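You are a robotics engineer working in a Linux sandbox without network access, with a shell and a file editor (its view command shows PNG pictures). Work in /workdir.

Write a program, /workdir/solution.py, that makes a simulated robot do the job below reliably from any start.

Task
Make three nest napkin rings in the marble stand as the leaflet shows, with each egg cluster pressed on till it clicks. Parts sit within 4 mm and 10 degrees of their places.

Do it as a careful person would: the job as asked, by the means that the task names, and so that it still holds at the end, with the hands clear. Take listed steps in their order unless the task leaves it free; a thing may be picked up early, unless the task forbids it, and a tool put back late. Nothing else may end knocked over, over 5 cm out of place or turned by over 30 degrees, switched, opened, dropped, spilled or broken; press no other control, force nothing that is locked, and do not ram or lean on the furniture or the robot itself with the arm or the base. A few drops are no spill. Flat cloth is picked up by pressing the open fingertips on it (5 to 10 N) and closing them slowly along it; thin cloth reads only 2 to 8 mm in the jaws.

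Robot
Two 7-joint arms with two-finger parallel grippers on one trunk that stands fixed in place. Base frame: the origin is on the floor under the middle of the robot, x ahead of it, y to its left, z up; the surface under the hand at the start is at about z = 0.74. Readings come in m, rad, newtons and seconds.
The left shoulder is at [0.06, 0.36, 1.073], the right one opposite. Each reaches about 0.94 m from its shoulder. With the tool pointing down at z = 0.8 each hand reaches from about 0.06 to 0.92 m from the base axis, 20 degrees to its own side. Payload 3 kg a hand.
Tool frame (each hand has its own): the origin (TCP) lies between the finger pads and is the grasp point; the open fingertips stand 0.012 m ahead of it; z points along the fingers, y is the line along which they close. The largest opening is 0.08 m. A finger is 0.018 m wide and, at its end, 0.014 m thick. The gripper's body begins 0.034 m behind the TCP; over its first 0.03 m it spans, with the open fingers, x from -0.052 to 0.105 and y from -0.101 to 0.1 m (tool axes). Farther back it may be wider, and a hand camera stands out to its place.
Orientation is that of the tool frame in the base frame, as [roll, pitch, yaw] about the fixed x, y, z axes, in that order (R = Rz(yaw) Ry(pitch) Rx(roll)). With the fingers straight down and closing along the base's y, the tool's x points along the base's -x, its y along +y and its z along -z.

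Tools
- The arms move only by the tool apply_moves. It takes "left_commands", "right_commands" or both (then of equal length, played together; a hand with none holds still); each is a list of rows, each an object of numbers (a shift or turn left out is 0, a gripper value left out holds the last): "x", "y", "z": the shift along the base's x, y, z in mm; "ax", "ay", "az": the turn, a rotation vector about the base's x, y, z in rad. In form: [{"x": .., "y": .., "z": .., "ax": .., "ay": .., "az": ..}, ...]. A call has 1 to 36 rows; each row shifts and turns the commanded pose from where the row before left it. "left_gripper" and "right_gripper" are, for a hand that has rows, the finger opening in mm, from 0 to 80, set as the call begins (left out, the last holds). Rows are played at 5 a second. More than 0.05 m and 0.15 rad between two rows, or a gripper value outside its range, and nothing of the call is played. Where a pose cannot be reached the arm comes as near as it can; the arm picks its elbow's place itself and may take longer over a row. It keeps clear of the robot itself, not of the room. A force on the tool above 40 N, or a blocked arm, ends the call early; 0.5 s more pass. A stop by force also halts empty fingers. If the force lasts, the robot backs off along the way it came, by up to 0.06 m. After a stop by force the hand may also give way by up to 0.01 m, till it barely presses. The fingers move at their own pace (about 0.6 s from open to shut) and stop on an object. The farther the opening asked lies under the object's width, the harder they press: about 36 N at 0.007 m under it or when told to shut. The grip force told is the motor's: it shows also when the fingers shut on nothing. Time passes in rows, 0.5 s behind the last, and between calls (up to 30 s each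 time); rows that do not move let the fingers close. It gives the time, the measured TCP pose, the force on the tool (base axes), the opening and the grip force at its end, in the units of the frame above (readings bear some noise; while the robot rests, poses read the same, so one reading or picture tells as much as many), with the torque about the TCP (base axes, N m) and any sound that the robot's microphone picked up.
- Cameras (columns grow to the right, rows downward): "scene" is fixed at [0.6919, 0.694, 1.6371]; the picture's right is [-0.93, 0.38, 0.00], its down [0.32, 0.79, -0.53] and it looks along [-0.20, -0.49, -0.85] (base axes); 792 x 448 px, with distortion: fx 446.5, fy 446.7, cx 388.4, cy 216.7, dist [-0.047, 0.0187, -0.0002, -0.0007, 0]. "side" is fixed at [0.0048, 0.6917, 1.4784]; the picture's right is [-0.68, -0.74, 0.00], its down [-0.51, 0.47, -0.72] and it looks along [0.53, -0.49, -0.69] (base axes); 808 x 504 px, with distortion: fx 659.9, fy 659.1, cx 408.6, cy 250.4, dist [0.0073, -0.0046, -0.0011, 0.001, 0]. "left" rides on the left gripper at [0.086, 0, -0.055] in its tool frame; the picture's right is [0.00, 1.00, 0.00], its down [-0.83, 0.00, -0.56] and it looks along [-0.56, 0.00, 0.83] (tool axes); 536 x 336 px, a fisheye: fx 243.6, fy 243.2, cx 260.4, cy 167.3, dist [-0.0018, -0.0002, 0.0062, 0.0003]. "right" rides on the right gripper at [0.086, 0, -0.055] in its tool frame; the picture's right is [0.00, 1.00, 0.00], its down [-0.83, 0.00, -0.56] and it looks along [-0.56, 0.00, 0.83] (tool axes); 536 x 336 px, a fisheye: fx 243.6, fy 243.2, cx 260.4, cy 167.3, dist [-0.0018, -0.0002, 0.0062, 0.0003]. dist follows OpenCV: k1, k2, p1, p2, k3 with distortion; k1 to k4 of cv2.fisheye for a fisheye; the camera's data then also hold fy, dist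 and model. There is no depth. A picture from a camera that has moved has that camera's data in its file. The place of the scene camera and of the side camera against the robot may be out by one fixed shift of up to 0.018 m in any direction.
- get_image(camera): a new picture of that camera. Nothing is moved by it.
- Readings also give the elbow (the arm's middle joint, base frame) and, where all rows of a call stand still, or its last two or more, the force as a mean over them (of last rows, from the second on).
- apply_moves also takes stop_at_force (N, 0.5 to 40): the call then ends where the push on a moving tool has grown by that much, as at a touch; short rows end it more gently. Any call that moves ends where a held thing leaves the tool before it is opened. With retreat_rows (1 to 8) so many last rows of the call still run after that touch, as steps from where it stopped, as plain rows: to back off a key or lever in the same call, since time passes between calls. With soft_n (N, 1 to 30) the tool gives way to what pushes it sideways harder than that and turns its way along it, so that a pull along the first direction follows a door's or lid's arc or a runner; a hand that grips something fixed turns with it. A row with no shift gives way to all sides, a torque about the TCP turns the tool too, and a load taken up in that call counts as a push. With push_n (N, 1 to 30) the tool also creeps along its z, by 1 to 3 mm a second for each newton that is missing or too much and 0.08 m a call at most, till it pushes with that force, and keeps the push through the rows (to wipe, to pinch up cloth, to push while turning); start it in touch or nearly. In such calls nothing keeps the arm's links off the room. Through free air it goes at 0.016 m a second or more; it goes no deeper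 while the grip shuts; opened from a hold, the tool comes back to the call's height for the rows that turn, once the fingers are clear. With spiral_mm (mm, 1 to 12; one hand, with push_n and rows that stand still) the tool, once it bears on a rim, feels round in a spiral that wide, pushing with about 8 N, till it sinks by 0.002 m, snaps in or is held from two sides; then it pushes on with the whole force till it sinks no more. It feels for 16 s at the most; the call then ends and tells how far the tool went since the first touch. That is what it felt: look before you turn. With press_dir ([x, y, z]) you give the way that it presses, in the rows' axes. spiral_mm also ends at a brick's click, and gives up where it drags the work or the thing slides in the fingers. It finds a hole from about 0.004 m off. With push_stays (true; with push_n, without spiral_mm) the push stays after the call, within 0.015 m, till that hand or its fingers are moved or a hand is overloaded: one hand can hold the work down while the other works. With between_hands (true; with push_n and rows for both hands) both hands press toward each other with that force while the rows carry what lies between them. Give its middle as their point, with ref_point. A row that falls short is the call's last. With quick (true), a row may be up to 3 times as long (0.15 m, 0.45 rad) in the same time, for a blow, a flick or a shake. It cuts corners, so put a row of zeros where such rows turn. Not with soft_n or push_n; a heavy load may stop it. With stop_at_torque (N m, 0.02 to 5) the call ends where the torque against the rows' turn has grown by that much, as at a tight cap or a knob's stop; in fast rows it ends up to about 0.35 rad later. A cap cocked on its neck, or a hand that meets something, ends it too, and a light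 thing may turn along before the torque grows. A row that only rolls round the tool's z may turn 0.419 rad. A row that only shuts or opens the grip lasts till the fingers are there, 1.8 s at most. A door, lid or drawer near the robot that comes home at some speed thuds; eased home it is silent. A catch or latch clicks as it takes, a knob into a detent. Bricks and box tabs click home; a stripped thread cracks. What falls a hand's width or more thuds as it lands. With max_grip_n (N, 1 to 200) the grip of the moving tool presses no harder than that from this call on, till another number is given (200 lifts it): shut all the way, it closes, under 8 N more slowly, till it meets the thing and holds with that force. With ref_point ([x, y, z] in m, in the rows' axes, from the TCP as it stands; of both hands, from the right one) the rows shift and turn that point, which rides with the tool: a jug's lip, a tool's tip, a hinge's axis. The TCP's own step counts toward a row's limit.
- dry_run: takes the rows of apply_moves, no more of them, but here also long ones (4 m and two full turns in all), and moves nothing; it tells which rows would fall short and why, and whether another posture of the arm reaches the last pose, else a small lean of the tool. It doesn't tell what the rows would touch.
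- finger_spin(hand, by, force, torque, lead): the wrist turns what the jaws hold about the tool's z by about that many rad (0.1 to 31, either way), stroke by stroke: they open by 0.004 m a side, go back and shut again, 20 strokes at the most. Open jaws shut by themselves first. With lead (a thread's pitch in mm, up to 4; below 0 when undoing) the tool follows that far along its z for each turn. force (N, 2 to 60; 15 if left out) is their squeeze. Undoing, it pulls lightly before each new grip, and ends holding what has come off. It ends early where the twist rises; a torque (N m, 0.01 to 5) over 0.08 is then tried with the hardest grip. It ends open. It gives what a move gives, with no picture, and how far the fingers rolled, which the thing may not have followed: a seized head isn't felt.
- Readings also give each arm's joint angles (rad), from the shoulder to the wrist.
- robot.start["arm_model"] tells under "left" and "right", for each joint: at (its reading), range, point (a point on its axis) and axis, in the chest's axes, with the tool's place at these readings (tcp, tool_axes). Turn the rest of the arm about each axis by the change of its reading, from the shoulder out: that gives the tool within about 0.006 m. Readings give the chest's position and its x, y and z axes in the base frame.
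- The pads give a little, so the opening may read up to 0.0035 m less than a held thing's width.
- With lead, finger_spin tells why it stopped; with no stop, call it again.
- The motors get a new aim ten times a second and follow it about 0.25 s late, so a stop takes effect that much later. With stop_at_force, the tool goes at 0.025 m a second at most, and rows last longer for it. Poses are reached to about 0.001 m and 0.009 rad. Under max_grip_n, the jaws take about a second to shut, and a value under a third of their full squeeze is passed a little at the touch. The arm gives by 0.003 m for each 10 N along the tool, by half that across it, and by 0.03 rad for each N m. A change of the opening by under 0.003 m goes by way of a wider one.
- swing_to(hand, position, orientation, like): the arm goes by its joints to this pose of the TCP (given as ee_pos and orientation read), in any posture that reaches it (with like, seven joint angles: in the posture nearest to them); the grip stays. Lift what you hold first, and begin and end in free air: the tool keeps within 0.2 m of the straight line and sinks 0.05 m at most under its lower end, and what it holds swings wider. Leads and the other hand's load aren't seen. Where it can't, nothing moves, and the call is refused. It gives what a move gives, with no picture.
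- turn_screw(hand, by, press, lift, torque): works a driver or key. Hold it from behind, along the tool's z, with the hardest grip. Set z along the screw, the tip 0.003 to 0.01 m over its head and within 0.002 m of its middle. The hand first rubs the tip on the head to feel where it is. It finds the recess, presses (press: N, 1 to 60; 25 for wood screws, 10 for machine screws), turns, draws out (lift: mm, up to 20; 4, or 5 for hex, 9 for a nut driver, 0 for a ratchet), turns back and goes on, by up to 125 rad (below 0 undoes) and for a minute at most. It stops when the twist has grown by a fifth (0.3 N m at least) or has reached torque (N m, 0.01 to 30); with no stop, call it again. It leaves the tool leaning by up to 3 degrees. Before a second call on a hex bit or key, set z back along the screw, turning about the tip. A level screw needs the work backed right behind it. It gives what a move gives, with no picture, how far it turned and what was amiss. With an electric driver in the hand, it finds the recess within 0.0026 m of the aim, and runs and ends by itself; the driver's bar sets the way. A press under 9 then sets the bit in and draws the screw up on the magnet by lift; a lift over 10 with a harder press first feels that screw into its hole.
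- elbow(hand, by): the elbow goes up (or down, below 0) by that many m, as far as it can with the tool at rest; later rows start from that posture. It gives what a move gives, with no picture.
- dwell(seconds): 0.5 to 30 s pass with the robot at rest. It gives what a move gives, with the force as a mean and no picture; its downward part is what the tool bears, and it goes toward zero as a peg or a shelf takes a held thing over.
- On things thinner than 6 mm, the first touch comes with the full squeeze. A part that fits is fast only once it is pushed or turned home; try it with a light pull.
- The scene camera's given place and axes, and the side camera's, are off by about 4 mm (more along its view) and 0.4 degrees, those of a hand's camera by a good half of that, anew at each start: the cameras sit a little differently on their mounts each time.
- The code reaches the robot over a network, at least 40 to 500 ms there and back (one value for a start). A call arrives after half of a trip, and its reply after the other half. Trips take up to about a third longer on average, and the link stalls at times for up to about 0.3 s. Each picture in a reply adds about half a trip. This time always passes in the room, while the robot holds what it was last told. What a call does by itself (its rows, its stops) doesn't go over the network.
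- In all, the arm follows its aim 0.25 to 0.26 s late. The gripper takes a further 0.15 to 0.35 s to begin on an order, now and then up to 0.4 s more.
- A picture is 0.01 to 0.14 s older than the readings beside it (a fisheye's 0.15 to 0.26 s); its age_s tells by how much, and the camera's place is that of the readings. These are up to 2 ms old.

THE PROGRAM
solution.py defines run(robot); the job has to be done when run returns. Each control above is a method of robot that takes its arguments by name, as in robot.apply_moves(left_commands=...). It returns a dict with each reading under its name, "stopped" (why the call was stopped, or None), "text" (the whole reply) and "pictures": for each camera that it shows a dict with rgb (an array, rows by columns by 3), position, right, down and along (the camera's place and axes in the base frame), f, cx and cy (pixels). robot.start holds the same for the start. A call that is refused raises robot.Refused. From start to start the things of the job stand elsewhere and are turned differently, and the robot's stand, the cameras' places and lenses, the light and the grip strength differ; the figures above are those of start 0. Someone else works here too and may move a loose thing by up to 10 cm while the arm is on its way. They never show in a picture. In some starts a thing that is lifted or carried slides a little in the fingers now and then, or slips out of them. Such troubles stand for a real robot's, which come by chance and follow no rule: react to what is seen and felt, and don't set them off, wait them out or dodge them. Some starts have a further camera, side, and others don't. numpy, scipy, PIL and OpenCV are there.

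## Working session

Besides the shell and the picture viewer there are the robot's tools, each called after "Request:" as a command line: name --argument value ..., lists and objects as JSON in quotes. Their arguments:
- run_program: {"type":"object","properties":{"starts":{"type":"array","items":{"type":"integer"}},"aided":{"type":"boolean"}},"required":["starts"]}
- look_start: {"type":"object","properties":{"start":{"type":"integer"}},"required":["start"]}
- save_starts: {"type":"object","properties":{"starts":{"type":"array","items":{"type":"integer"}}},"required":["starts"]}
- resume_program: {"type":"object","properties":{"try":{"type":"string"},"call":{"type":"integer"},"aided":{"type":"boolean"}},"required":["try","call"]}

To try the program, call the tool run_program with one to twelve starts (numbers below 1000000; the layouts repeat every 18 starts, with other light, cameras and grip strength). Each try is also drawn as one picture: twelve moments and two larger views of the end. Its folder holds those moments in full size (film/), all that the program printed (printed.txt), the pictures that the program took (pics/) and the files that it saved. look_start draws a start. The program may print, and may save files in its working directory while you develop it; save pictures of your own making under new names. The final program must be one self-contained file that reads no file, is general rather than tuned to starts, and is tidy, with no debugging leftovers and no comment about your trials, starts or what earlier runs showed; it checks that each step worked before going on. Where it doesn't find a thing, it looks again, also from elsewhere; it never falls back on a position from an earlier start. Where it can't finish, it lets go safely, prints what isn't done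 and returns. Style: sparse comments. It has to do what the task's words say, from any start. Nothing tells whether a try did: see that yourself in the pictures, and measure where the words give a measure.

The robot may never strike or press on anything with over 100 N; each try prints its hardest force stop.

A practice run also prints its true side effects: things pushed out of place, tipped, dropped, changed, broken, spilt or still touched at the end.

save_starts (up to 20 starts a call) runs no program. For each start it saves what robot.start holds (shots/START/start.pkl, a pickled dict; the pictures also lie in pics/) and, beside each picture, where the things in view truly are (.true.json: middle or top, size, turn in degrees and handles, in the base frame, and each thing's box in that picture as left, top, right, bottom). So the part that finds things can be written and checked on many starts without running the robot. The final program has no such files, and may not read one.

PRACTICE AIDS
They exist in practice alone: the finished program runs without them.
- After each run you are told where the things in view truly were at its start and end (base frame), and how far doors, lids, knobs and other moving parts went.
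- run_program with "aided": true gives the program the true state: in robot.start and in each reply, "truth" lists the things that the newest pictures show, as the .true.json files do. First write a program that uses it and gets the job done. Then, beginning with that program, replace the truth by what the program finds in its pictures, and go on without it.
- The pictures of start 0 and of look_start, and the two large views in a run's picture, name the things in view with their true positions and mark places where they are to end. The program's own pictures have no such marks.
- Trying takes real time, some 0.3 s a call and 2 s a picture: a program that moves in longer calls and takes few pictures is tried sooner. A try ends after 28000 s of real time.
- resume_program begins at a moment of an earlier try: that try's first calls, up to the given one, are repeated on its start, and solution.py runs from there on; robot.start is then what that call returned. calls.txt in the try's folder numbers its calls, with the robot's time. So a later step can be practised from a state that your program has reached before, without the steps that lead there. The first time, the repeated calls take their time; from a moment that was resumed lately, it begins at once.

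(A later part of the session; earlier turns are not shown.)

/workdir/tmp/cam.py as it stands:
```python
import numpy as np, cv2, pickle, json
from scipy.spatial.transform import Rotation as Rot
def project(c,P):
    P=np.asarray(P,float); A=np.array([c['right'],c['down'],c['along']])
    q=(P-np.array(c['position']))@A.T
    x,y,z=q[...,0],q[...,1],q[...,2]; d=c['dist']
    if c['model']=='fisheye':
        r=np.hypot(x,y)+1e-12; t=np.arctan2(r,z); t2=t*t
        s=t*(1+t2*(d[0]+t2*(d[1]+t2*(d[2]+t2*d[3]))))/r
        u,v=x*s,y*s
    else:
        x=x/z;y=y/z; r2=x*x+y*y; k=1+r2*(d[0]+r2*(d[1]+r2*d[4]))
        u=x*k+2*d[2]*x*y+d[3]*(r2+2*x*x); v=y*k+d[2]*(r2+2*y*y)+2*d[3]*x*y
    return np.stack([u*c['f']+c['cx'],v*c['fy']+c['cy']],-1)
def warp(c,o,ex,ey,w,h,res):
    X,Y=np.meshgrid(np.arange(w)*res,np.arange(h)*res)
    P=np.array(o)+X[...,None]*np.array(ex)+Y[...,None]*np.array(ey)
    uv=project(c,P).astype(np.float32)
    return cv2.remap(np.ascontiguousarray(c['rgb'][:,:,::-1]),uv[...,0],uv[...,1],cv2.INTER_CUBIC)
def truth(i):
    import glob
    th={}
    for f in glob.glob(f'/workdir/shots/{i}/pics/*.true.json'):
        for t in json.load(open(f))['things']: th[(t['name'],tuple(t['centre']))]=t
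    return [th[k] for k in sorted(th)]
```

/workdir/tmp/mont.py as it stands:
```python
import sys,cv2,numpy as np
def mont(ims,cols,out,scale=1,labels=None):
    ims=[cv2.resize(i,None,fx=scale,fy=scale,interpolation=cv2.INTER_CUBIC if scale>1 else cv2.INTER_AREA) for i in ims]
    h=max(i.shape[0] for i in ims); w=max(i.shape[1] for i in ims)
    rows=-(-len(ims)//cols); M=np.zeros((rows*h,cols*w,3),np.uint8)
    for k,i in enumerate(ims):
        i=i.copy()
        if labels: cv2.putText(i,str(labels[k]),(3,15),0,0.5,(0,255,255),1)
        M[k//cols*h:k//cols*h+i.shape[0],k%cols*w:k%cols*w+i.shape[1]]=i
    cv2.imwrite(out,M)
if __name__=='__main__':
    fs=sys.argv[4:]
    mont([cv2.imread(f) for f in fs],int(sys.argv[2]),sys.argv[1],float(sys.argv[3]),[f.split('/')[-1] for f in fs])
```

View /workdir/tmp/a.png

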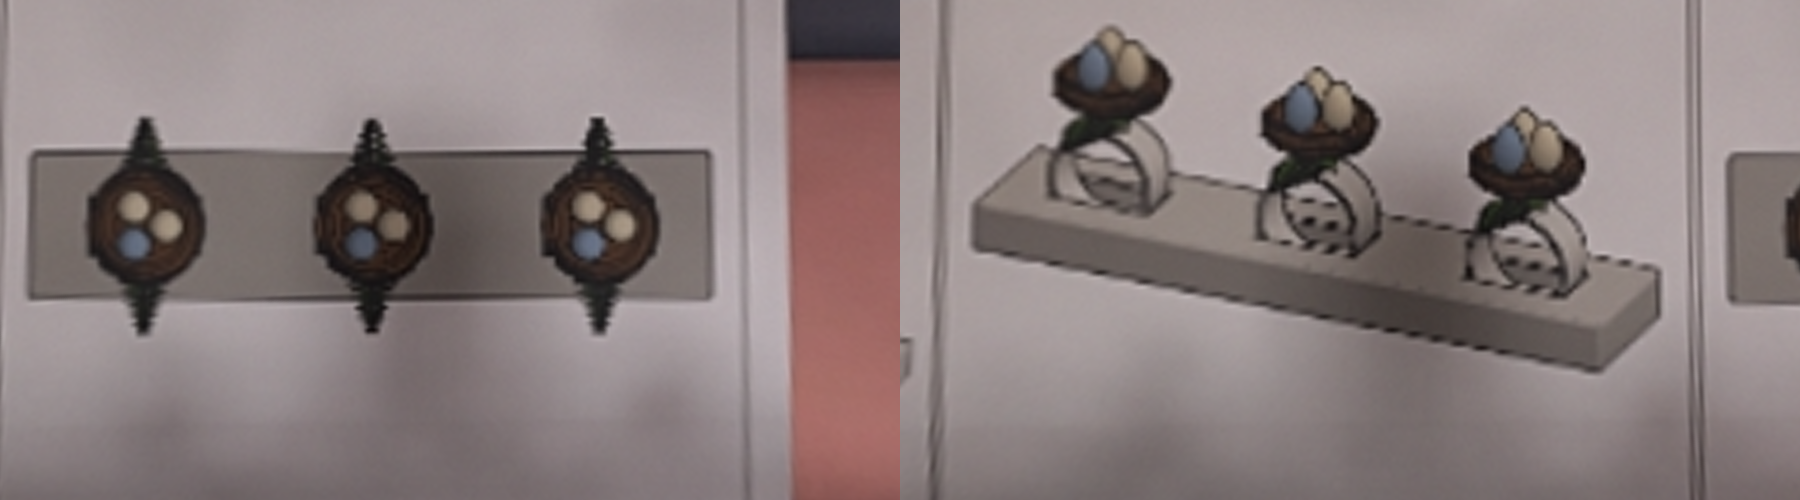

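View /workdir/tmp/b.png

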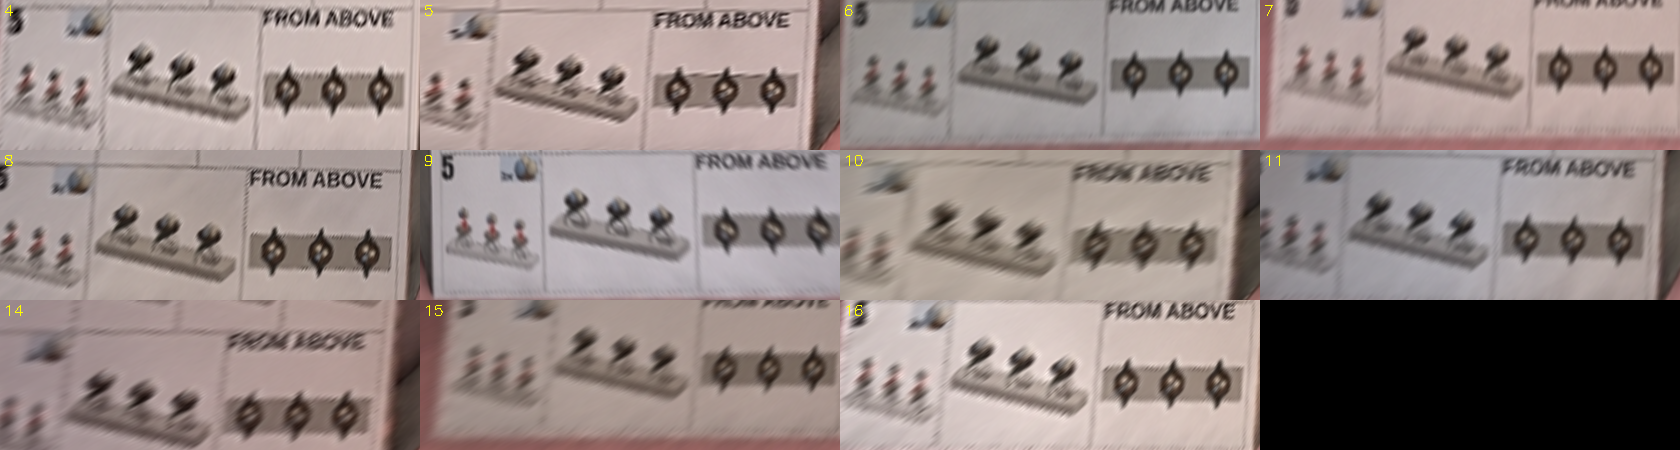

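```bash
cd /workdir; cat > tmp/base.py <<'E'
import numpy as np, cv2, pickle
from scipy.spatial.transform import Rotation as Rot
DOWN=np.diag([-1.,1,-1])
def Rz(a): return Rot.from_euler('z',a).as_matrix()
def Ry(a): return Rot.from_euler('y',a).as_matrix()
def T(deg): return Rz(np.radians(deg))@DOWN
CAM=np.array([0.086,0,-0.055])
SHOTS=[]
class Arm:
    def __init__(s,robot,name):
        s.r=robot; s.n=name; s.upd(robot.start); s.cp=s.p.copy(); s.cR=s.R.copy()
    def upd(s,o):
        s.o=o; s.p=np.array(o[s.n+'_ee_pos']); s.R=Rot.from_euler('xyz',o[s.n+'_orientation']).as_matrix()
    def rep(s,tag):
        o=s.o
        print(tag,np.round(s.cp*1000,1),'err',np.round((s.p-s.cp)*1000,1),np.round(np.degrees(Rot.from_matrix(s.R@s.cR.T).as_rotvec()),2),o['stopped'],'t',o['clock'],'F',o[s.n+'_wrist_force'],'gap',o[s.n+'_finger_gap'],o[s.n+'_gripper_force'],[l for l in o['text'].split('\n') if not l.startswith(('left','right','chest','clock'))])
    def go(s,p,R=None,step=0.04,turn=0.13,grip=None,still=0,tag='go',**kw):
        R=s.cR if R is None else R
        d=np.array(p)-s.cp; w=Rot.from_matrix(R@s.cR.T).as_rotvec()
        n=int(max(1,np.ceil(np.linalg.norm(d)/step),np.ceil(np.linalg.norm(w)/turn)))
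        row=dict(zip(['x','y','z','ax','ay','az'],[float(v) for v in np.r_[d*1000/n,w/n]]))
        a={s.n+'_commands':[row]*n+[{'x':0}]*still}
        if grip is not None: a[s.n+'_gripper']=grip
        o=s.r.apply_moves(**a,**kw); s.upd(o); s.cp=np.array(p,float); s.cR=R
        if tag: s.rep(tag)
        if o['stopped'] or 'push_n' in kw: s.cp=s.p.copy()
        return o
    def by(s,x=0,y=0,z=0,**kw): return s.go(s.cp+np.array([x,y,z])/1000,**kw)
    def dwell(s,t=0.5):
        s.upd(s.r.dwell(seconds=t)); s.rep('dwell')
    def shot(s,tag=''):
        o=s.r.get_image(camera=s.n); SHOTS.append(dict(tag=tag,cam=o['pictures'][s.n],p=s.p,R=s.R,gap=s.o[s.n+'_finger_gap'],truth=o.get('truth'),hand=s.n)); pickle.dump(SHOTS,open('shots.pkl','wb')); return o
E
cat tmp/base.py > solution.py; cat >> solution.py <<'E'
def run(robot):
    L=Arm(robot,'left')
    L.go([0.45,0.42,0.9],T(0)); L.dwell(); L.dwell(1)
    L.go([0.45,0.3,0.9]); L.by(); L.by(); L.dwell()
    for k in range(4): L.by(x=0.5)
    for k in range(4): L.by(x=-0.5)
    for k in range(3): L.by(y=0.5)
    for k in range(3): L.by(y=-0.5)
    L.by(z=-40,step=0.005); L.dwell()
    L.by(z=40,step=0.04,still=3); L.dwell()
    L.by(z=-40,step=0.04,still=5); L.dwell()
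    L.go([0.42,0.1,0.9]); L.go([0.42,0.1,0.78],still=2); L.shot('open')
    L.by(grip=40,still=3); L.shot('40'); L.by(grip=20,still=3); L.shot('20'); L.by(grip=0,still=3); L.shot('0')
    L.by(z=-35,step=0.002,stop_at_force=3); L.dwell(); L.by(z=5); L.by(z=100,grip=80)
    for name,p,z in (('hoop',[0.454,0.248],0.83),('fern',[0.588,0.327],0.768),('nest',[0.694,0.221],0.775),('egg',[0.533,-0.076],0.79),('pocket',[0.601,0.201],0.79)):
        for yaw in (-51,-6,39,84) if name!='nest' else (-51,-6,39):
            R=T(yaw)
            L.go([L.cp[0],L.cp[1],0.86],tag=0); L.go(p+[0.86],R,tag=0); L.go(p+[z],R,still=3); L.shot(name)
    L.go([L.cp[0],L.cp[1],0.95])
    print(robot.dry_run(left_commands=[{'x':200,'y':-200},{'x':100,'y':-100},{'az':3}]))
E
```

```text
(no output)
```

Request:
run_program --starts '[5]' --aided true

```text
start 5: the program ran to its end; ended at 172 s after 118 calls; force stops 0; side effects: none; picture: runs/003_start5/film.png
truly, at the start (base frame, m): marble stand middle [0.601, 0.101, 0.751], turned -90.0 degrees; steel hoop middle [0.454, 0.248, 0.773], turned 129.0 degrees; fern sprig middle [0.745, 0.421, 0.744], turned 0.0 degrees; twig nest middle [0.654, -0.181, 0.747], turned 81.0 degrees; steel hoop middle [0.7, 0.385, 0.773], turned 82.0 degrees; fern sprig middle [0.588, 0.327, 0.744], turned 165.0 degrees; twig nest middle [0.614, -0.308, 0.747], turned -26.0 degrees; steel hoop middle [0.529, 0.07, 0.773], turned 66.0 degrees; fern sprig middle [0.622, 0.474, 0.744], turned 134.0 degrees; twig nest middle [0.694, 0.221, 0.747], turned -82.0 degrees; egg cluster middle [0.533, -0.076, 0.753], turned 85.0 degrees; egg cluster middle [0.512, -0.213, 0.753], turned 8.0 degrees; egg cluster middle [0.697, 0.072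, 0.753], turned -16.0 degrees; leaflet middle [0.901, 0.17, 0.873], turned -91.0 degrees
truly, at the end (base frame, m): marble stand middle [0.601, 0.101, 0.751], turned -90.0 degrees; steel hoop middle [0.454, 0.248, 0.773], turned 129.0 degrees; fern sprig middle [0.745, 0.421, 0.744], turned 0.0 degrees; twig nest middle [0.654, -0.181, 0.747], turned 81.0 degrees; steel hoop middle [0.7, 0.385, 0.773], turned 82.0 degrees; fern sprig middle [0.588, 0.327, 0.744], turned 165.0 degrees; twig nest middle [0.614, -0.308, 0.747], turned -26.0 degrees; steel hoop middle [0.529, 0.07, 0.773], turned 66.0 degrees; fern sprig middle [0.622, 0.474, 0.744], turned 134.0 degrees; twig nest middle [0.694, 0.221, 0.747], turned -82.0 degrees; egg cluster middle [0.533, -0.076, 0.753], turned 85.0 degrees; egg cluster middle [0.512, -0.213, 0.753], turned 8.0 degrees; egg cluster middle [0.697, 0.072, 0.753], turned -16.0 degrees; leaflet middle [0.901, 0.17, 0.873], turned -91.0 degrees
0.08 -0.2 ] None t 169.0 F [1.3, -0.2, 0.0] gap 0.08 0.1 []
go [601. 201. 950.] err [1.  2.1 0.7] [-0.14 -0.19 -0.2 ] None t 171.0 F [-0.8, 0.3, 0.2] gap 0.08 0.0 []
{'stopped': None, 'text': 'left hand would fall short: row 1, 2, 3 (row 1: the arm is stretched; short by 0.021 m and 0.0 rad; no clear posture reaches the last pose from here)', 'left hand would fall short': 'row 1, 2, 3 (row 1: the arm is stretched; short by 0.021 m and 0.0 rad; no clear posture reaches the last pose from here)', 'truth': [{'name': 'marble stand', 'centre': [0.601, 0.101, 0.751], 'size': [0.3, 0.064, 0.023], 'yaw': -90.0, 'tilt': 0, 'foot_top_z': [0.74, 0.763]}, {'name': 'steel hoop', 'centre': [0.454, 0.248, 0.773], 'size': [0.048, 0.022, 0.066], 'yaw': 129.0, 'tilt': 0, 'foot_top_z': [0.74, 0.806]}, {'name': 'fern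 sprig', 'centre': [0.745, 0.421, 0.744], 'size': [0.023, 0.094, 0.009], 'yaw': 0.0, 'tilt': 0, 'foot_top_z': [0.74, 0.749]}, {'name': 'twig nest', 'centre': [0.654, -0.181, 0.747], 'size': [0.051, 0.051, 0.014], 'yaw': 81.0, 'tilt': 0, 'foot_top_z': [0.74, 0.754]}, {'name': 'steel hoop', 'centre': [0.7, 0.385, 0.773], 'size': [0.048, 0.022, 0.066], 'yaw': 82.0, 'tilt': 0, 'foot_top_z': [0.74, 0.806]}, {'name': 'fern sprig', 'centre': [0.588, 0.327, 0.744], 'size': [0.023, 0.094, 0.009], 'yaw': 165.0, 'tilt': 0, 'foot_top_z': [0.74, 0.749]}, {'name': 'twig nest', 'centre': [0.614, -0.308, 0.747], 'size': [0.051, 0.051, 0.014], 'yaw': -26.0, 'tilt': 0, 'foot_top_z': [0.74, 0.754]}, {'name': 'steel hoop', 'centre': [0.529, 0.07, 0.773], 'size': [0.048, 0.022, 0.066], 'yaw': 66.0, 'tilt': 0, 'foot_top_z': [0.74, 0.806]}, {'name': 'fern sprig', 'centre': [0.622, 0.474, 0.744], 'size': [0.023, 0.094, 0.009], 'yaw': 134.0, 'tilt': 0, 'foot_top_z': [0.74, 0.749]}, {'name': 'twig nest', 'centre': [0.694, 0.221, 0.747], 'size': [0.051, 0.051, 0.014], 'yaw': -82.0, 'tilt': 0, 'foot_top_z': [0.74, 0.754]}, {'name': 'egg cluster', 'centre': [0.533, -0.076, 0.753], 'size': [0.03, 0.031, 0.026], 'yaw': 85.0, 'tilt': 0, 'foot_top_z': [0.74, 0.766]}, {'name': 'egg cluster', 'centre': [0.512, -0.213, 0.753], 'size': [0.03, 0.031, 0.026], 'yaw': 8.0, 'tilt': 0, 'foot_top_z': [0.74, 0.766]}, {'name': 'egg cluster', 'centre': [0.697, 0.072, 0.753], 'size': [0.03, 0.031, 0.026], 'yaw': -16.0, 'tilt': 0, 'foot_top_z': [0.74, 0.766]}, {'name': 'leaflet', 'centre': [0.901, 0.17, 0.873], 'size': [0.42, 0.193, 0.265], 'yaw': -91.0, 'tilt': 0, 'foot_top_z': [0.74, 1.005]}], 'pictures': {}}
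```

```bash
cd /workdir; cat runs/003_start5/printed.txt | head -45| cut -c1-260; tail -1 runs/003_start5/printed.txt | cut -c1-1500
```

```text
go [450. 420. 900.] err [-0.5 -0.1 -0.4] [-0.09 -0.23 -0.09] None t 2.4 F [0.7, -0.6, 0.4] gap 0.08 0.1 []
dwell [450. 420. 900.] err [-0.3  0.2 -0.6] [0.03 0.   0.03] None t 3.7 F [0.2, 0.5, 1.0] gap 0.08 0.1 []
dwell [450. 420. 900.] err [-0.3  0.3 -0.6] [0.03 0.   0.03] None t 5.5 F [0.4, -0.2, -0.5] gap 0.08 0.0 []
go [450. 300. 900.] err [-1.8  1.6  0.7] [0.21 0.   0.09] None t 6.8 F [-0.3, 0.0, -0.6] gap 0.08 0.0 []
go [450. 300. 900.] err [-1.7  1.9  0.6] [ 0.03 -0.   -0.03] None t 7.8 F [0.4, -0.3, -0.2] gap 0.08 0.0 []
go [450. 300. 900.] err [-1.7  1.9  0.6] [ 0.03 -0.   -0.03] None t 8.8 F [0.0, 0.1, 0.3] gap 0.08 0.1 []
dwell [450. 300. 900.] err [-1.7  1.9  0.6] [ 0.03 -0.   -0.03] None t 10.1 F [-0.1, 1.0, -0.5] gap 0.08 0.0 []
go [450.5 300.  900. ] err [-1.2  1.4  0.8] [ 0.03 -0.   -0.03] None t 11.1 F [0.0, 0.5, -0.3] gap 0.08 0.1 []
go [451. 300. 900.] err [-0.6  1.6  0.5] [ 0.03 -0.   -0.03] None t 12.1 F [-0.3, -0.3, 0.3] gap 0.08 0.0 []
go [451.5 300.  900. ] err [-0.9  0.8  0.5] [ 0.03 -0.   -0.03] None t 13.2 F [0.2, 0.6, 0.2] gap 0.08 0.1 []
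go [452. 300. 900.] err [-1.4  0.8  0.5] [ 0.03 -0.   -0.03] None t 14.2 F [0.6, 0.0, 0.5] gap 0.08 0.1 []
go [451.5 300.  900. ] err [-0.9  0.8  0.5] [ 0.03 -0.   -0.03] None t 15.2 F [0.2, 0.5, -0.2] gap 0.08 0.1 []
go [451. 300. 900.] err [-0.4  0.8  0.5] [ 0.03 -0.   -0.03] None t 16.2 F [-0.5, -0.6, -1.1] gap 0.08 0.0 []
go [450.5 300.  900. ] err [ 0.3  0.7 -0.5] [ 0.03 -0.   -0.03] None t 17.2 F [-0.2, 0.0, -0.2] gap 0.08 0.0 []
go [450. 300. 900.] err [-0.4  0.5 -0.5] [ 0.03 -0.   -0.03] None t 18.1 F [0.6, -0.6, 1.1] gap 0.08 0.1 []
go [450.  300.5 900. ] err [-0.5  0.8 -0.3] [ 0.03 -0.   -0.03] None t 19.1 F [-0.5, 0.5, -0.5] gap 0.08 0.0 []
go [450. 301. 900.] err [-0.5  0.3 -0.3] [ 0.03 -0.   -0.03] None t 20.1 F [0.0, -0.7, -0.9] gap 0.08 0.2 []
go [450.  301.5 900. ] err [-0.5 -0.2 -0.3] [ 0.03 -0.   -0.03] None t 21.1 F [-0.3, 0.2, 0.8] gap 0.08 0.0 []
go [450. 301. 900.] err [-0.4  0.6  0.7] [ 0.03 -0.   -0.03] None t 22.1 F [1.1, 0.1, -0.3] gap 0.08 0.0 []
go [450.  300.5 900. ] err [-0.5  1.1  0.6] [ 0.03 -0.   -0.03] None t 23.0 F [0.0, 0.5, -1.1] gap 0.08 0.0 []
go [450. 300. 900.] err [-0.2 -0.1  0.1] [ 0.03 -0.   -0.03] None t 24.1 F [0.1, -0.3, 0.4] gap 0.08 0.0 []
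go [450. 300. 860.] err [-0.1  0.4  0.5] [ 0.03 -0.   -0.03] None t 26.7 F [0.0, 0.3, -0.6] gap 0.08 0.1 []
dwell [450. 300. 860.] err [-0.1  0.3  0.5] [ 0.03 -0.   -0.03] None t 27.9 F [-0.6, -0.6, -0.3] gap 0.08 0.0 []
go [450. 300. 900.] err [-0.2  0.4  0.9] [ 0.03 -0.   -0.03] None t 29.7 F [-0.7, 0.3, 1.0] gap 0.08 0.1 []
dwell [450. 300. 900.] err [-0.2  0.4  0.9] [ 0.03 -0.   -0.03] None t 30.9 F [1.2, 0.1, -0.5] gap 0.08 0.0 []
go [450. 300. 860.] err [-0.4  0.9  0.5] [ 0.03 -0.   -0.03] None t 33.1 F [-0.6, -0.8, -0.9] gap 0.08 0.0 []
dwell [450. 300. 860.] err [-0.4  0.9  0.5] [ 0.03 -0.   -0.03] None t 34.4 F [0.4, 0.4, -0.2] gap 0.08 0.0 []
go [420. 100. 900.] err [-0.6  1.7  0.2] [ 0.21 -0.   -0.02] None t 36.4 F [-0.2, -0.2, -0.4] gap 0.08 0.1 []
go [420. 100. 780.] err [ 0.5  0.3 -0.3] [-0.02  0.   -0.03] None t 38.2 F [-0.2, 0.0, -0.8] gap 0.08 0.1 []
go [420. 100. 780.] err [ 0.5  0.4 -0.4] [-0.02  0.   -0.03] None t 40.5 F [-0.1, 0.4, 0.4] gap 0.0398 0.0 []
go [420. 100. 780.] err [ 0.5  0.4 -0.4] [-0.02  0.   -0.03] None t 42.9 F [-0.3, 0.2, -0.1] gap 0.02 0.1 []
go [420. 100. 780.] err [ 0.5  0.4 -0.4] [-0.02  0.   -0.03] None t 45.3 F [-0.6, -0.7, -0.2] gap 0.0 32.9 []
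go [420. 100. 745.] err [-0.5  1.3  7.3] [-0.02  0.   -0.03] stopped in row 17 (left hand): the force on the tool changed by as much as was asked; the commanded pose now lies on the row's line, as far along as the tool got t 49.9 F [-0.8, 0.8, 0.9] gap 0.0 32.
dwell [419.5 101.3 752.3] err [0. 0. 0.] [-0.02  0.   -0.03] None t 51.2 F [1.1, 0.2, -0.2] gap 0.0 31.8 []
go [419.5 101.3 757.3] err [-0.2 -0.2  0.2] [-0.02  0.   -0.03] None t 52.2 F [-0.9, -0.1, 0.6] gap 0.0 32.3 []
go [419.5 101.3 857.3] err [-1.4 -1.1 -1.6] [-0.02  0.   -0.03] None t 53.6 F [-0.2, 0.1, 0.0] gap 0.08 0.1 []
go [454. 248. 830.] err [ 0.2 -0.2 -1.8] [-0.15 -0.   -0.08] None t 58.4 F [0.6, -0.7, 0.1] gap 0.08 0.1 []
go [454. 248. 830.] err [-0.4 -1.2 -0.1] [ 0.01 -0.23 -0.22] None t 63.6 F [0.3, 0.2, 0.1] gap 0.08 0.1 []
go [454. 248. 830.] err [ 0.   0.1 -0.3] [-0.    0.15 -0.01] None t 69.1 F [0.1, 0.0, -0.4] gap 0.08 0.1 []
go [454. 248. 830.] err [-1.5 -1.5 -2.4] [ 0.01  0.09 -0.09] None t 74.1 F [0.2, -0.3, -0.1] gap 0.08 0.0 []
go [588. 327. 768.] err [-0.2 -1.6 -0.7] [-0.09  0.12  0.09] None t 82.0 F [0.4, -0.1, -0.5] gap 0.08 0.0 []
go [588. 327. 768.] err [-0.3  0.9 -1.5] [-0.02  0.12 -0.11] None t 88.0 F [0.5, 1.5, 0.1] gap 0.08 0.2 []
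go [588. 327. 768.] err [ 1.6  0.2 -1.3] [-0.14  0.03 -0.06] None t 94.0 F [-0.1, 0.6, -0.6] gap 0.08 0.1 []
go [588. 327. 768.] err [-0.3  1.1 -0.4] [-0.18 -0.07 -0.03] None t 100.0 F [0.1, -0.2, -0.3] gap 0.08 0.0 []
go [694. 221. 775.] err [ 0.6 -0.5 -1.9] [-0.06  0.07  0.03] None t 108.3 F [0.8, 0.3, -0.3] gap 0.08 0.0 []
{'stopped': None, 'text': 'left hand would fall short: row 1, 2, 3 (row 1: the arm is stretched; short by 0.021 m and 0.0 rad; no clear posture reaches the last pose from here)', 'left hand would fall short': 'row 1, 2, 3 (row 1: the arm is stretched; short by 0.021 m and 0.0 rad; no clear posture reaches the last pose from here)', 'truth': [{'name': 'marble stand', 'centre': [0.601, 0.101, 0.751], 'size': [0.3, 0.064, 0.023], 'yaw': -90.0, 'tilt': 0, 'foot_top_z': [0.74, 0.763]}, {'name': 'steel hoop', 'centre': [0.454, 0.248, 0.773], 'size': [0.048, 0.022, 0.066], 'yaw': 129.0, 'tilt': 0, 'foot_top_z': [0.74, 0.806]}, {'name': 'fern sprig', 'centre': [0.745, 0.421, 0.744], 'size': [0.023, 0.094, 0.009], 'yaw': 0.0, 'tilt': 0, 'foot_top_z': [0.74, 0.749]}, {'name': 'twig nest', 'centre': [0.654, -0.181, 0.747], 'size': [0.051, 0.051, 0.014], 'yaw': 81.0, 'tilt': 0, 'foot_top_z': [0.74, 0.754]}, {'name': 'steel hoop', 'centre': [0.7, 0.385, 0.773], 'size': [0.048, 0.022, 0.066], 'yaw': 82.0, 'tilt': 0, 'foot_top_z': [0.74, 0.806]}, {'name': 'fern sprig', 'centre': [0.588, 0.327, 0.744], 'size': [0.023, 0.094, 0.009], 'yaw': 165.0, 'tilt': 0, 'foot_top_z': [0.74, 0.749]}, {'name': 'twig nest', 'centre': [0.614, -0.308, 0.747], 'size': [0.051, 0.051, 0.014], 'yaw': -26.0, 'tilt': 0, 'foot_top_z': [0.74, 0.754]}, {'name': 'steel hoop', 'centre': [0.529, 0.07, 0.773], 'size': [0.048, 0.022, 0.066], 'yaw': 66.0, 'tilt': 0, 'foot_top_z': [0.74, 0.806]}, {'name':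 'fern sprig', 'cent
```

```bash
cd /workdir; python3 - <<'E'
import sys; sys.path.insert(0,'tmp')
from cam import *; from mont import mont
S=pickle.load(open('runs/003_start5/shots.pkl','rb'))
def look(c,P,half,n=400,gain=1):
    # virtual pinhole view centred on P, z up
    d=np.array(P)-c['position']; d/=np.linalg.norm(d)
    ex=np.cross(d,[0,0,1]); ex/=np.linalg.norm(ex); ey=np.cross(d,ex)
    im=warp(c,np.array(P)-ex*half-ey*half,ex,ey,n,n,2*half/n)
    return np.uint8(255*np.clip(im/255*gain,0,1)**0.8)
P={'hoop':([0.454,0.248,0.773],0.04,1),'fern':([0.588,0.327,0.744],0.025,1.3),'nest':([0.694,0.221,0.747],0.032,2.5),'egg':([0.533,-0.076,0.753],0.025,1),'pocket':([0.601,0.201,0.76],0.035,1)}
ims=[look(s['cam'],P[s['tag']][0],P[s['tag']][1],380,P[s['tag']][2]) for s in S if s['tag'] in P]
ims.append(cv2.resize(S[3]['cam']['rgb'][190:320,195:325,::-1],(380,380),interpolation=cv2.INTER_CUBIC))
mont(ims,5,'tmp/a.png')
E
```

```text
(no output)
```

View /workdir/tmp/a.png

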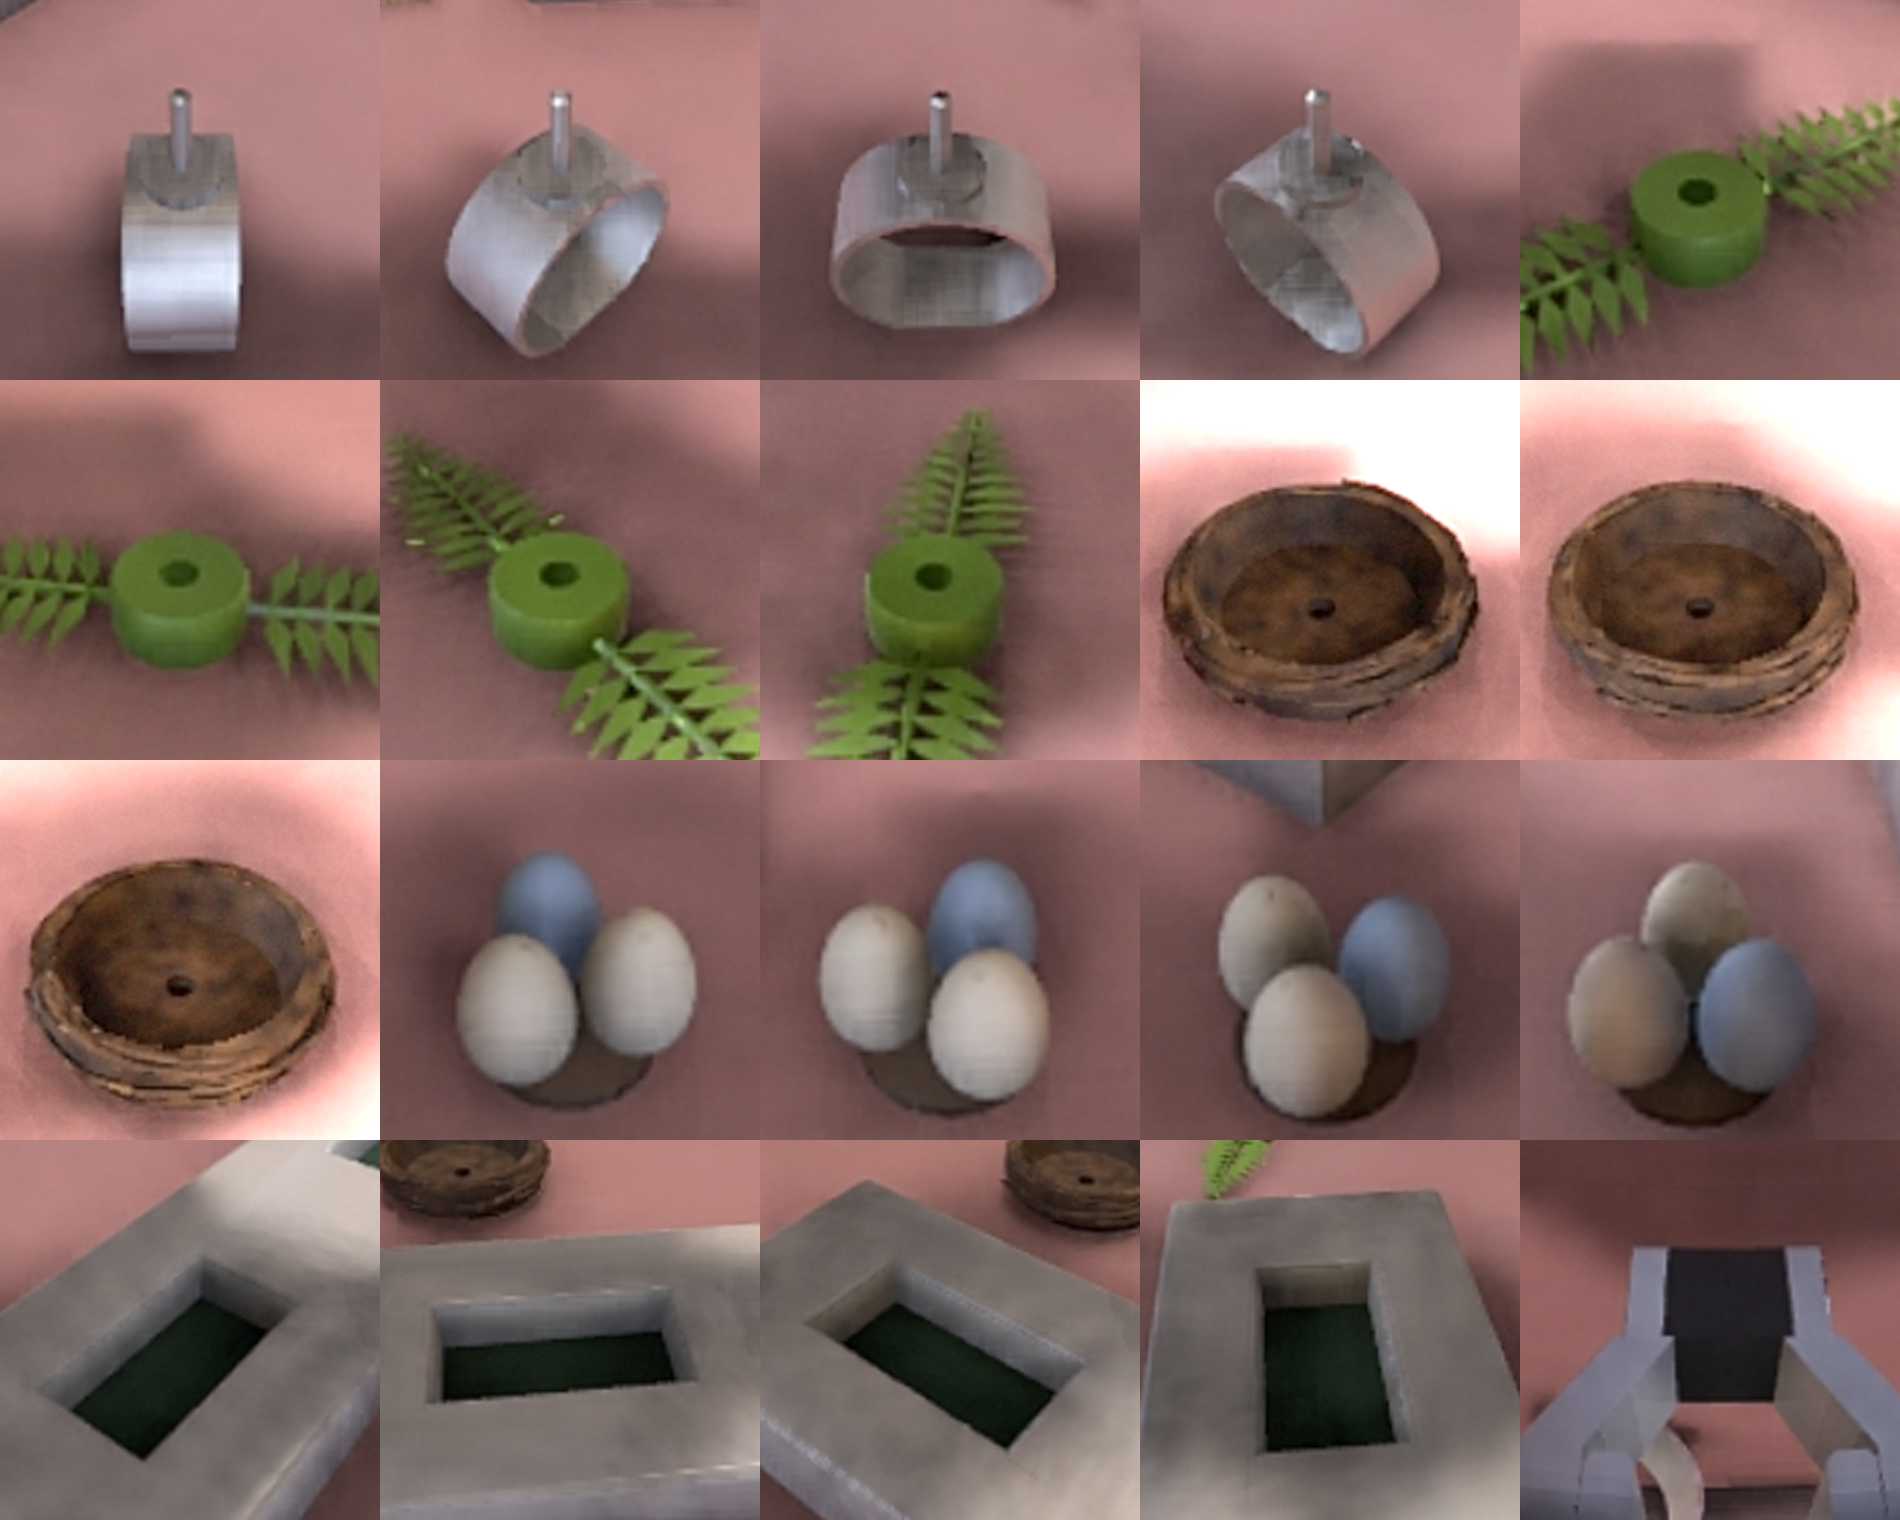

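```bash
cd /workdir
cat > tmp/fit.py <<'E'
import numpy as np, cv2
from scipy.spatial.transform import Rotation as Rot
UP=np.array([0,0,1.])
def rz(a): return Rot.from_euler('z',a).as_matrix()
def rv(w): return Rot.from_rotvec(w).as_matrix()
class View:
    def __init__(s,c):
        s.c=c; s.eye0=np.array(c['position'])*1000
        s.ax0=Rot.from_matrix(np.array([c['right'],c['down'],c['along']]).T).as_matrix()
        s.img=np.sqrt(c['rgb'].astype(np.float32)+4)
        s.mount(np.zeros(6))
    def mount(s,m):
        s.eye=s.eye0+s.ax0@m[:3]; s.ax=s.ax0@rv(m[3:]/100)
    def project(s,P):
        c=s.c; q=(P-s.eye)@s.ax; x,y,z=q[...,0],q[...,1],q[...,2]; d=c['dist']
        r=np.hypot(x,y)+1e-9; t=np.arctan2(r,z); t2=t*t
        k=t*(1+t2*(d[0]+t2*(d[1]+t2*(d[2]+t2*d[3]))))/r
        return np.stack([x*k*c['f']+c['cx'],y*k*c['fy']+c['cy']],-1)
    def sample(s,uv):
        uv=uv.astype(np.float32); return cv2.remap(s.img,uv[...,0],uv[...,1],cv2.INTER_CUBIC,borderMode=cv2.BORDER_REPLICATE)
    def edges(s,P,Tn,reach):
        uv=s.project(P); t=s.project(P+0.1*Tn)-uv; t/=np.linalg.norm(t,axis=1,keepdims=True)+1e-12
        n=t[:,::-1]*[1,-1]; k=np.arange(-reach-1,reach+1.01,0.5)
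        pr=sum(s.sample(uv[:,None]+k[None,:,None]*n[:,None]+a*t[:,None]) for a in (-1,0,1))/3
        g=np.linalg.norm(pr[:,2:]-pr[:,:-2],axis=2); k=k[1:-1]
        pk=(g[:,1:-1]>=g[:,:-2])&(g[:,1:-1]>=g[:,2:])
        sc=np.where(pk,np.sqrt(g[:,1:-1])*np.exp(-0.5*(k[1:-1]/reach)**2),0); j=sc.argmax(1)+1; i=np.arange(len(P))
        a,b,c=g[i,j-1],g[i,j],g[i,j+1]
        d=k[j]+0.25*(a-c)/np.minimum(a-2*b+c,-1e-6)*(sc.max(1)>0)
        return uv+d[:,None]*n,n,np.where(sc.max(1)>0,np.clip(b/0.6,0,1)**2,0)
def circle(r,z,n=36,a0=0,a1=2*np.pi):
    a=a0+(np.arange(n)+.5)/n*(a1-a0); c,s=np.cos(a),np.sin(a)
    return np.c_[r*c,r*s,np.full(n,z),-s,c,np.zeros(n)]
def line(a,b,n):
    a,b=np.array(a,float),np.array(b,float); t=(np.arange(n)[:,None]+.5)/n
    return np.c_[a+t*(b-a),np.tile((b-a)/np.linalg.norm(b-a),(n,1))]
def flanks(r,z0,z1,eye,n):
    a=np.arctan2(eye[1],eye[0]); b=np.arccos(min(1,r/np.hypot(*eye[:2])))
    return np.vstack([line([r*np.cos(t),r*np.sin(t),z0],[r*np.cos(t),r*np.sin(t),z1],n) for t in (a-b,a+b)])
def rect(a,b,z,n,m):
    return np.vstack([line([-a,s*b,z],[a,s*b,z],n) for s in (-1,1)]+[line([s*a,-b,z],[s*a,b,z],m) for s in (-1,1)])
def ellipsoid(c,r,eye,n):
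    e=(eye-c)/r; d=np.linalg.norm(e); e/=d; u=np.cross(e,[1,0,0.01]); u/=np.linalg.norm(u); v=np.cross(e,u)
    a=np.arange(n)[:,None]/n*2*np.pi
    t=(-np.sin(a)*u+np.cos(a)*v)*r
    return np.c_[c+r*(e/d+np.sqrt(1-1/d**2)*(np.cos(a)*u+np.sin(a)*v)),t/np.linalg.norm(t,axis=1,keepdims=True)]
def visible(C,eye,inside):
    d=eye-C[:,:3]; d/=np.linalg.norm(d,axis=1,keepdims=True)
    Q=C[:,None,:3]+d[:,None]*np.arange(1,70,0.8)[None,:,None]
    return ~inside(Q[...,0],Q[...,1],Q[...,2]).any(1)
def hoop(eye,g):
    R,Ri,W,H,rd,zd,rp,zt=g
    out=[]
    for y in (-W,W):
        for r in (R,Ri):
            c=circle(r,0,40,-np.pi/2+0.5,1.5*np.pi-0.5); out.append(np.c_[c[:,0],np.full(40,y),c[:,1]+H,c[:,3],c[:,5],c[:,4]])
        out.append(line([-9,y,0],[9,y,0],5))
    f=flanks(R,-W+1,W-1,np.array([eye[0],eye[2]-H]),8); out.append(f[:,[0,2,1,3,5,4]]+[0,0,H,0,0,0])
    out+=[circle(rd,zd,24),flanks(rp,zd+1,zt-2,eye,10),circle(rp*0.8,zt,8,*(np.arctan2(-eye[1],-eye[0])+np.array([-1,1])))]
    def inside(x,y,z):
        r=np.hypot(x,z-H); q=np.hypot(x,y)
        return ((r<R-.3)&((r>Ri+.3)|(z<1.7))&(abs(y)<W-.3)&(z>0))|((q<rd-.3)&(z>H+Ri+.3)&(z<zd-.2))|((q<rp-.4)&(z>zd-1)&(z<zt-.5))|(z<-0.3)
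    return np.vstack(out),inside
def fern(eye,g):
    R,H,rh=g
    return np.vstack([circle(R,H),circle(R,0),flanks(R,1,H-1,eye,4),circle(rh,H,16)]),lambda x,y,z:(np.hypot(x,y)<R-.2)&(z<H-.1)
def nest(eye,g):
    R,H,Ri,Rf,zf,rh,Rb=g
    def inside(x,y,z):
        r=np.hypot(x,y); return (z<H-.2)&(r<Rb+(R-Rb)*z/H-.3)&((z<zf-.2)|(r>Rf+(Ri-Rf)*(z-zf)/(H-zf)+.3))
    return np.vstack([circle(R,H,60),circle(Ri,H,60),circle(Rf,zf,40),circle(rh,zf,16),circle(Rb,0,40)]),inside
def eggs(eye,g):
    rc,zc,a,b,rb=g; r=np.array([a,a,b])
    cs=[np.array([rc*np.cos(t),rc*np.sin(t),zc]) for t in np.radians([0,120,240])]
    def inside(x,y,z):
        return np.any([((x-c[0])/a)**2+((y-c[1])/a)**2+((z-c[2])/b)**2<0.95 for c in cs],0)|((np.hypot(x,y)<rb-.3)&(z<2))
    return np.vstack([ellipsoid(c,r,eye,36) for c in cs]+[circle(rb,0)]),inside
def pocket(eye,g):
    a,b,H,af,bf,zf,B=g
    def inside(x,y,z): return (z<H-.2)&(abs(y)<B-.3)&((abs(x)>a+.2)|(abs(y)>b+.2))
    return np.vstack([rect(a,b,H,20,12),rect(af,bf,zf,20,12)]+[line([-45,s*B,H],[45,s*B,H],20) for s in (-1,1)]),inside
def draw(v,P,W,half=70,sc=3):
    uv=v.project(P); c=np.round(uv.mean(0)).astype(int)
    im=cv2.getRectSubPix(np.ascontiguousarray(v.c['rgb'][:,:,::-1]),(2*half+1,2*half+1),(float(c[0]),float(c[1])))
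    im=np.uint8(255*(im/255)**0.7)
    im=cv2.resize(im,None,fx=sc,fy=sc,interpolation=cv2.INTER_CUBIC)
    for p,w in zip((uv-c+half+0.5)*sc-0.5,W): cv2.circle(im,tuple(np.int32(np.round(p*4))),3,(0,255,255) if w>0.3 else (255,0,0),-1,cv2.LINE_AA,2)
    return im
E
cat > tmp/geo.py <<'E'
import sys,pickle; sys.path.insert(0,'tmp')
from fit import *; from mont import mont
from scipy.optimize import least_squares
np.set_printoptions(precision=2,suppress=True,linewidth=200)
S=pickle.load(open('runs/003_start5/shots.pkl','rb'))
S2=pickle.load(open('runs/002_start5/shots.pkl','rb'))
M={'hoop':(hoop,[454,248,129],[24,22,11,22,9,47,2,66]),'fern':(fern,[588,327,165],[9,8.5,2.4]),'nest':(nest,[694,221,0],[25,13.5,20.5,17,3,2.4,19]),'egg':(eggs,[533,-76,85],[9,16,7.3,10,12]),'pocket':(pocket,[601,201,-90],[23,12,23,22,12,11,32])}
V=[(s['tag'],View(s['cam'])) for s in S if s['tag'] in M]+[(t,View(S2[k]['pictures']['left'])) for t,k in (('hoop',7),('hoop',8),('fern',9),('fern',10),('nest',11),('pocket',14))]
x=np.r_[np.zeros(6),np.concatenate([m[1]+m[2] for m in M.values()])]; x0=x.copy()
def un(x):
    o={};k=6
    for n,m in M.items():
        o[n]=(x[k:k+3],x[k+3:k+3+len(m[2])]);k+=3+len(m[2])
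    return o
def cont(x,t,v):
    v.mount(x[:6]); p,g=un(x)[t]; R=rz(np.radians(p[2])); o=np.array([p[0],p[1],740]); e=(v.eye-o)@R
    C,ins=M[t][0](e,g); return C[:,:3]@R.T+o,C[:,3:]@R.T,C,e,ins
for reach in (6,4,3,2,2,2,1.5,1.5):
    obs=[]
    for t,v in V:
        P,Tn,C,e,ins=cont(x,t,v); m=visible(C,e,ins); obs.append((m,*v.edges(P[m],Tn[m],reach)))
    def res(x):
        return np.concatenate([((v.project(cont(x,t,v)[0][m])-q)*n).sum(1)*np.sqrt(w) for (t,v),(m,q,n,w) in zip(V,obs)]+[(x-x0)*0.05])
    x=least_squares(res,x,loss='cauchy',f_scale=reach/4,max_nfev=6).x
print('mount',x[:6])
for n,(p,g) in un(x).items(): print(n,p,g)
ims=[]
for (t,v),(m,q,n,w) in zip(V,obs):
    P=cont(x,t,v)[0][m]; r=((v.project(P)-q)*n).sum(1); print(t,np.median(abs(r)).round(2),end='; ')
    ims.append(draw(v,P,w*(abs(r)<1),62))
mont([ims[k] for k in (1,2,4,5,8,11,13,15,16,18)],5,'tmp/a.png')
E
python3 tmp/geo.py
```

```text
mount [-1.03  2.13  6.98 -0.39 -0.62  0.82]
hoop [453.97 247.63 128.54] [23.11 23.09 10.64 18.87  8.16 43.91  1.85 66.39]
fern [588.62 326.2  171.3 ] [8.37 9.11 3.11]
nest [695.19 219.23   0.12] [22.66 11.22 19.86 15.78  3.18  2.92 17.81]
egg [533.58 -77.8   82.42] [ 8.19 14.74  6.25 12.54 13.49]
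pocket [601.65 200.19 -91.19] [21.33 11.5  18.37 21.5  10.44 14.49 30.4 ]
hoop 0.42; hoop 0.22; hoop 0.28; hoop 0.3; fern 0.81; fern 0.63; fern 0.54; fern 0.6; nest 0.74; nest 0.55; nest 0.51; egg 0.59; egg 0.61; egg 0.61; egg 0.64; pocket 0.34; pocket 0.46; pocket 0.44; pocket 0.43; hoop 0.24; hoop 0.42; fern 0.54; fern 0.68; nest 0.72; pocket 0.34; 
```

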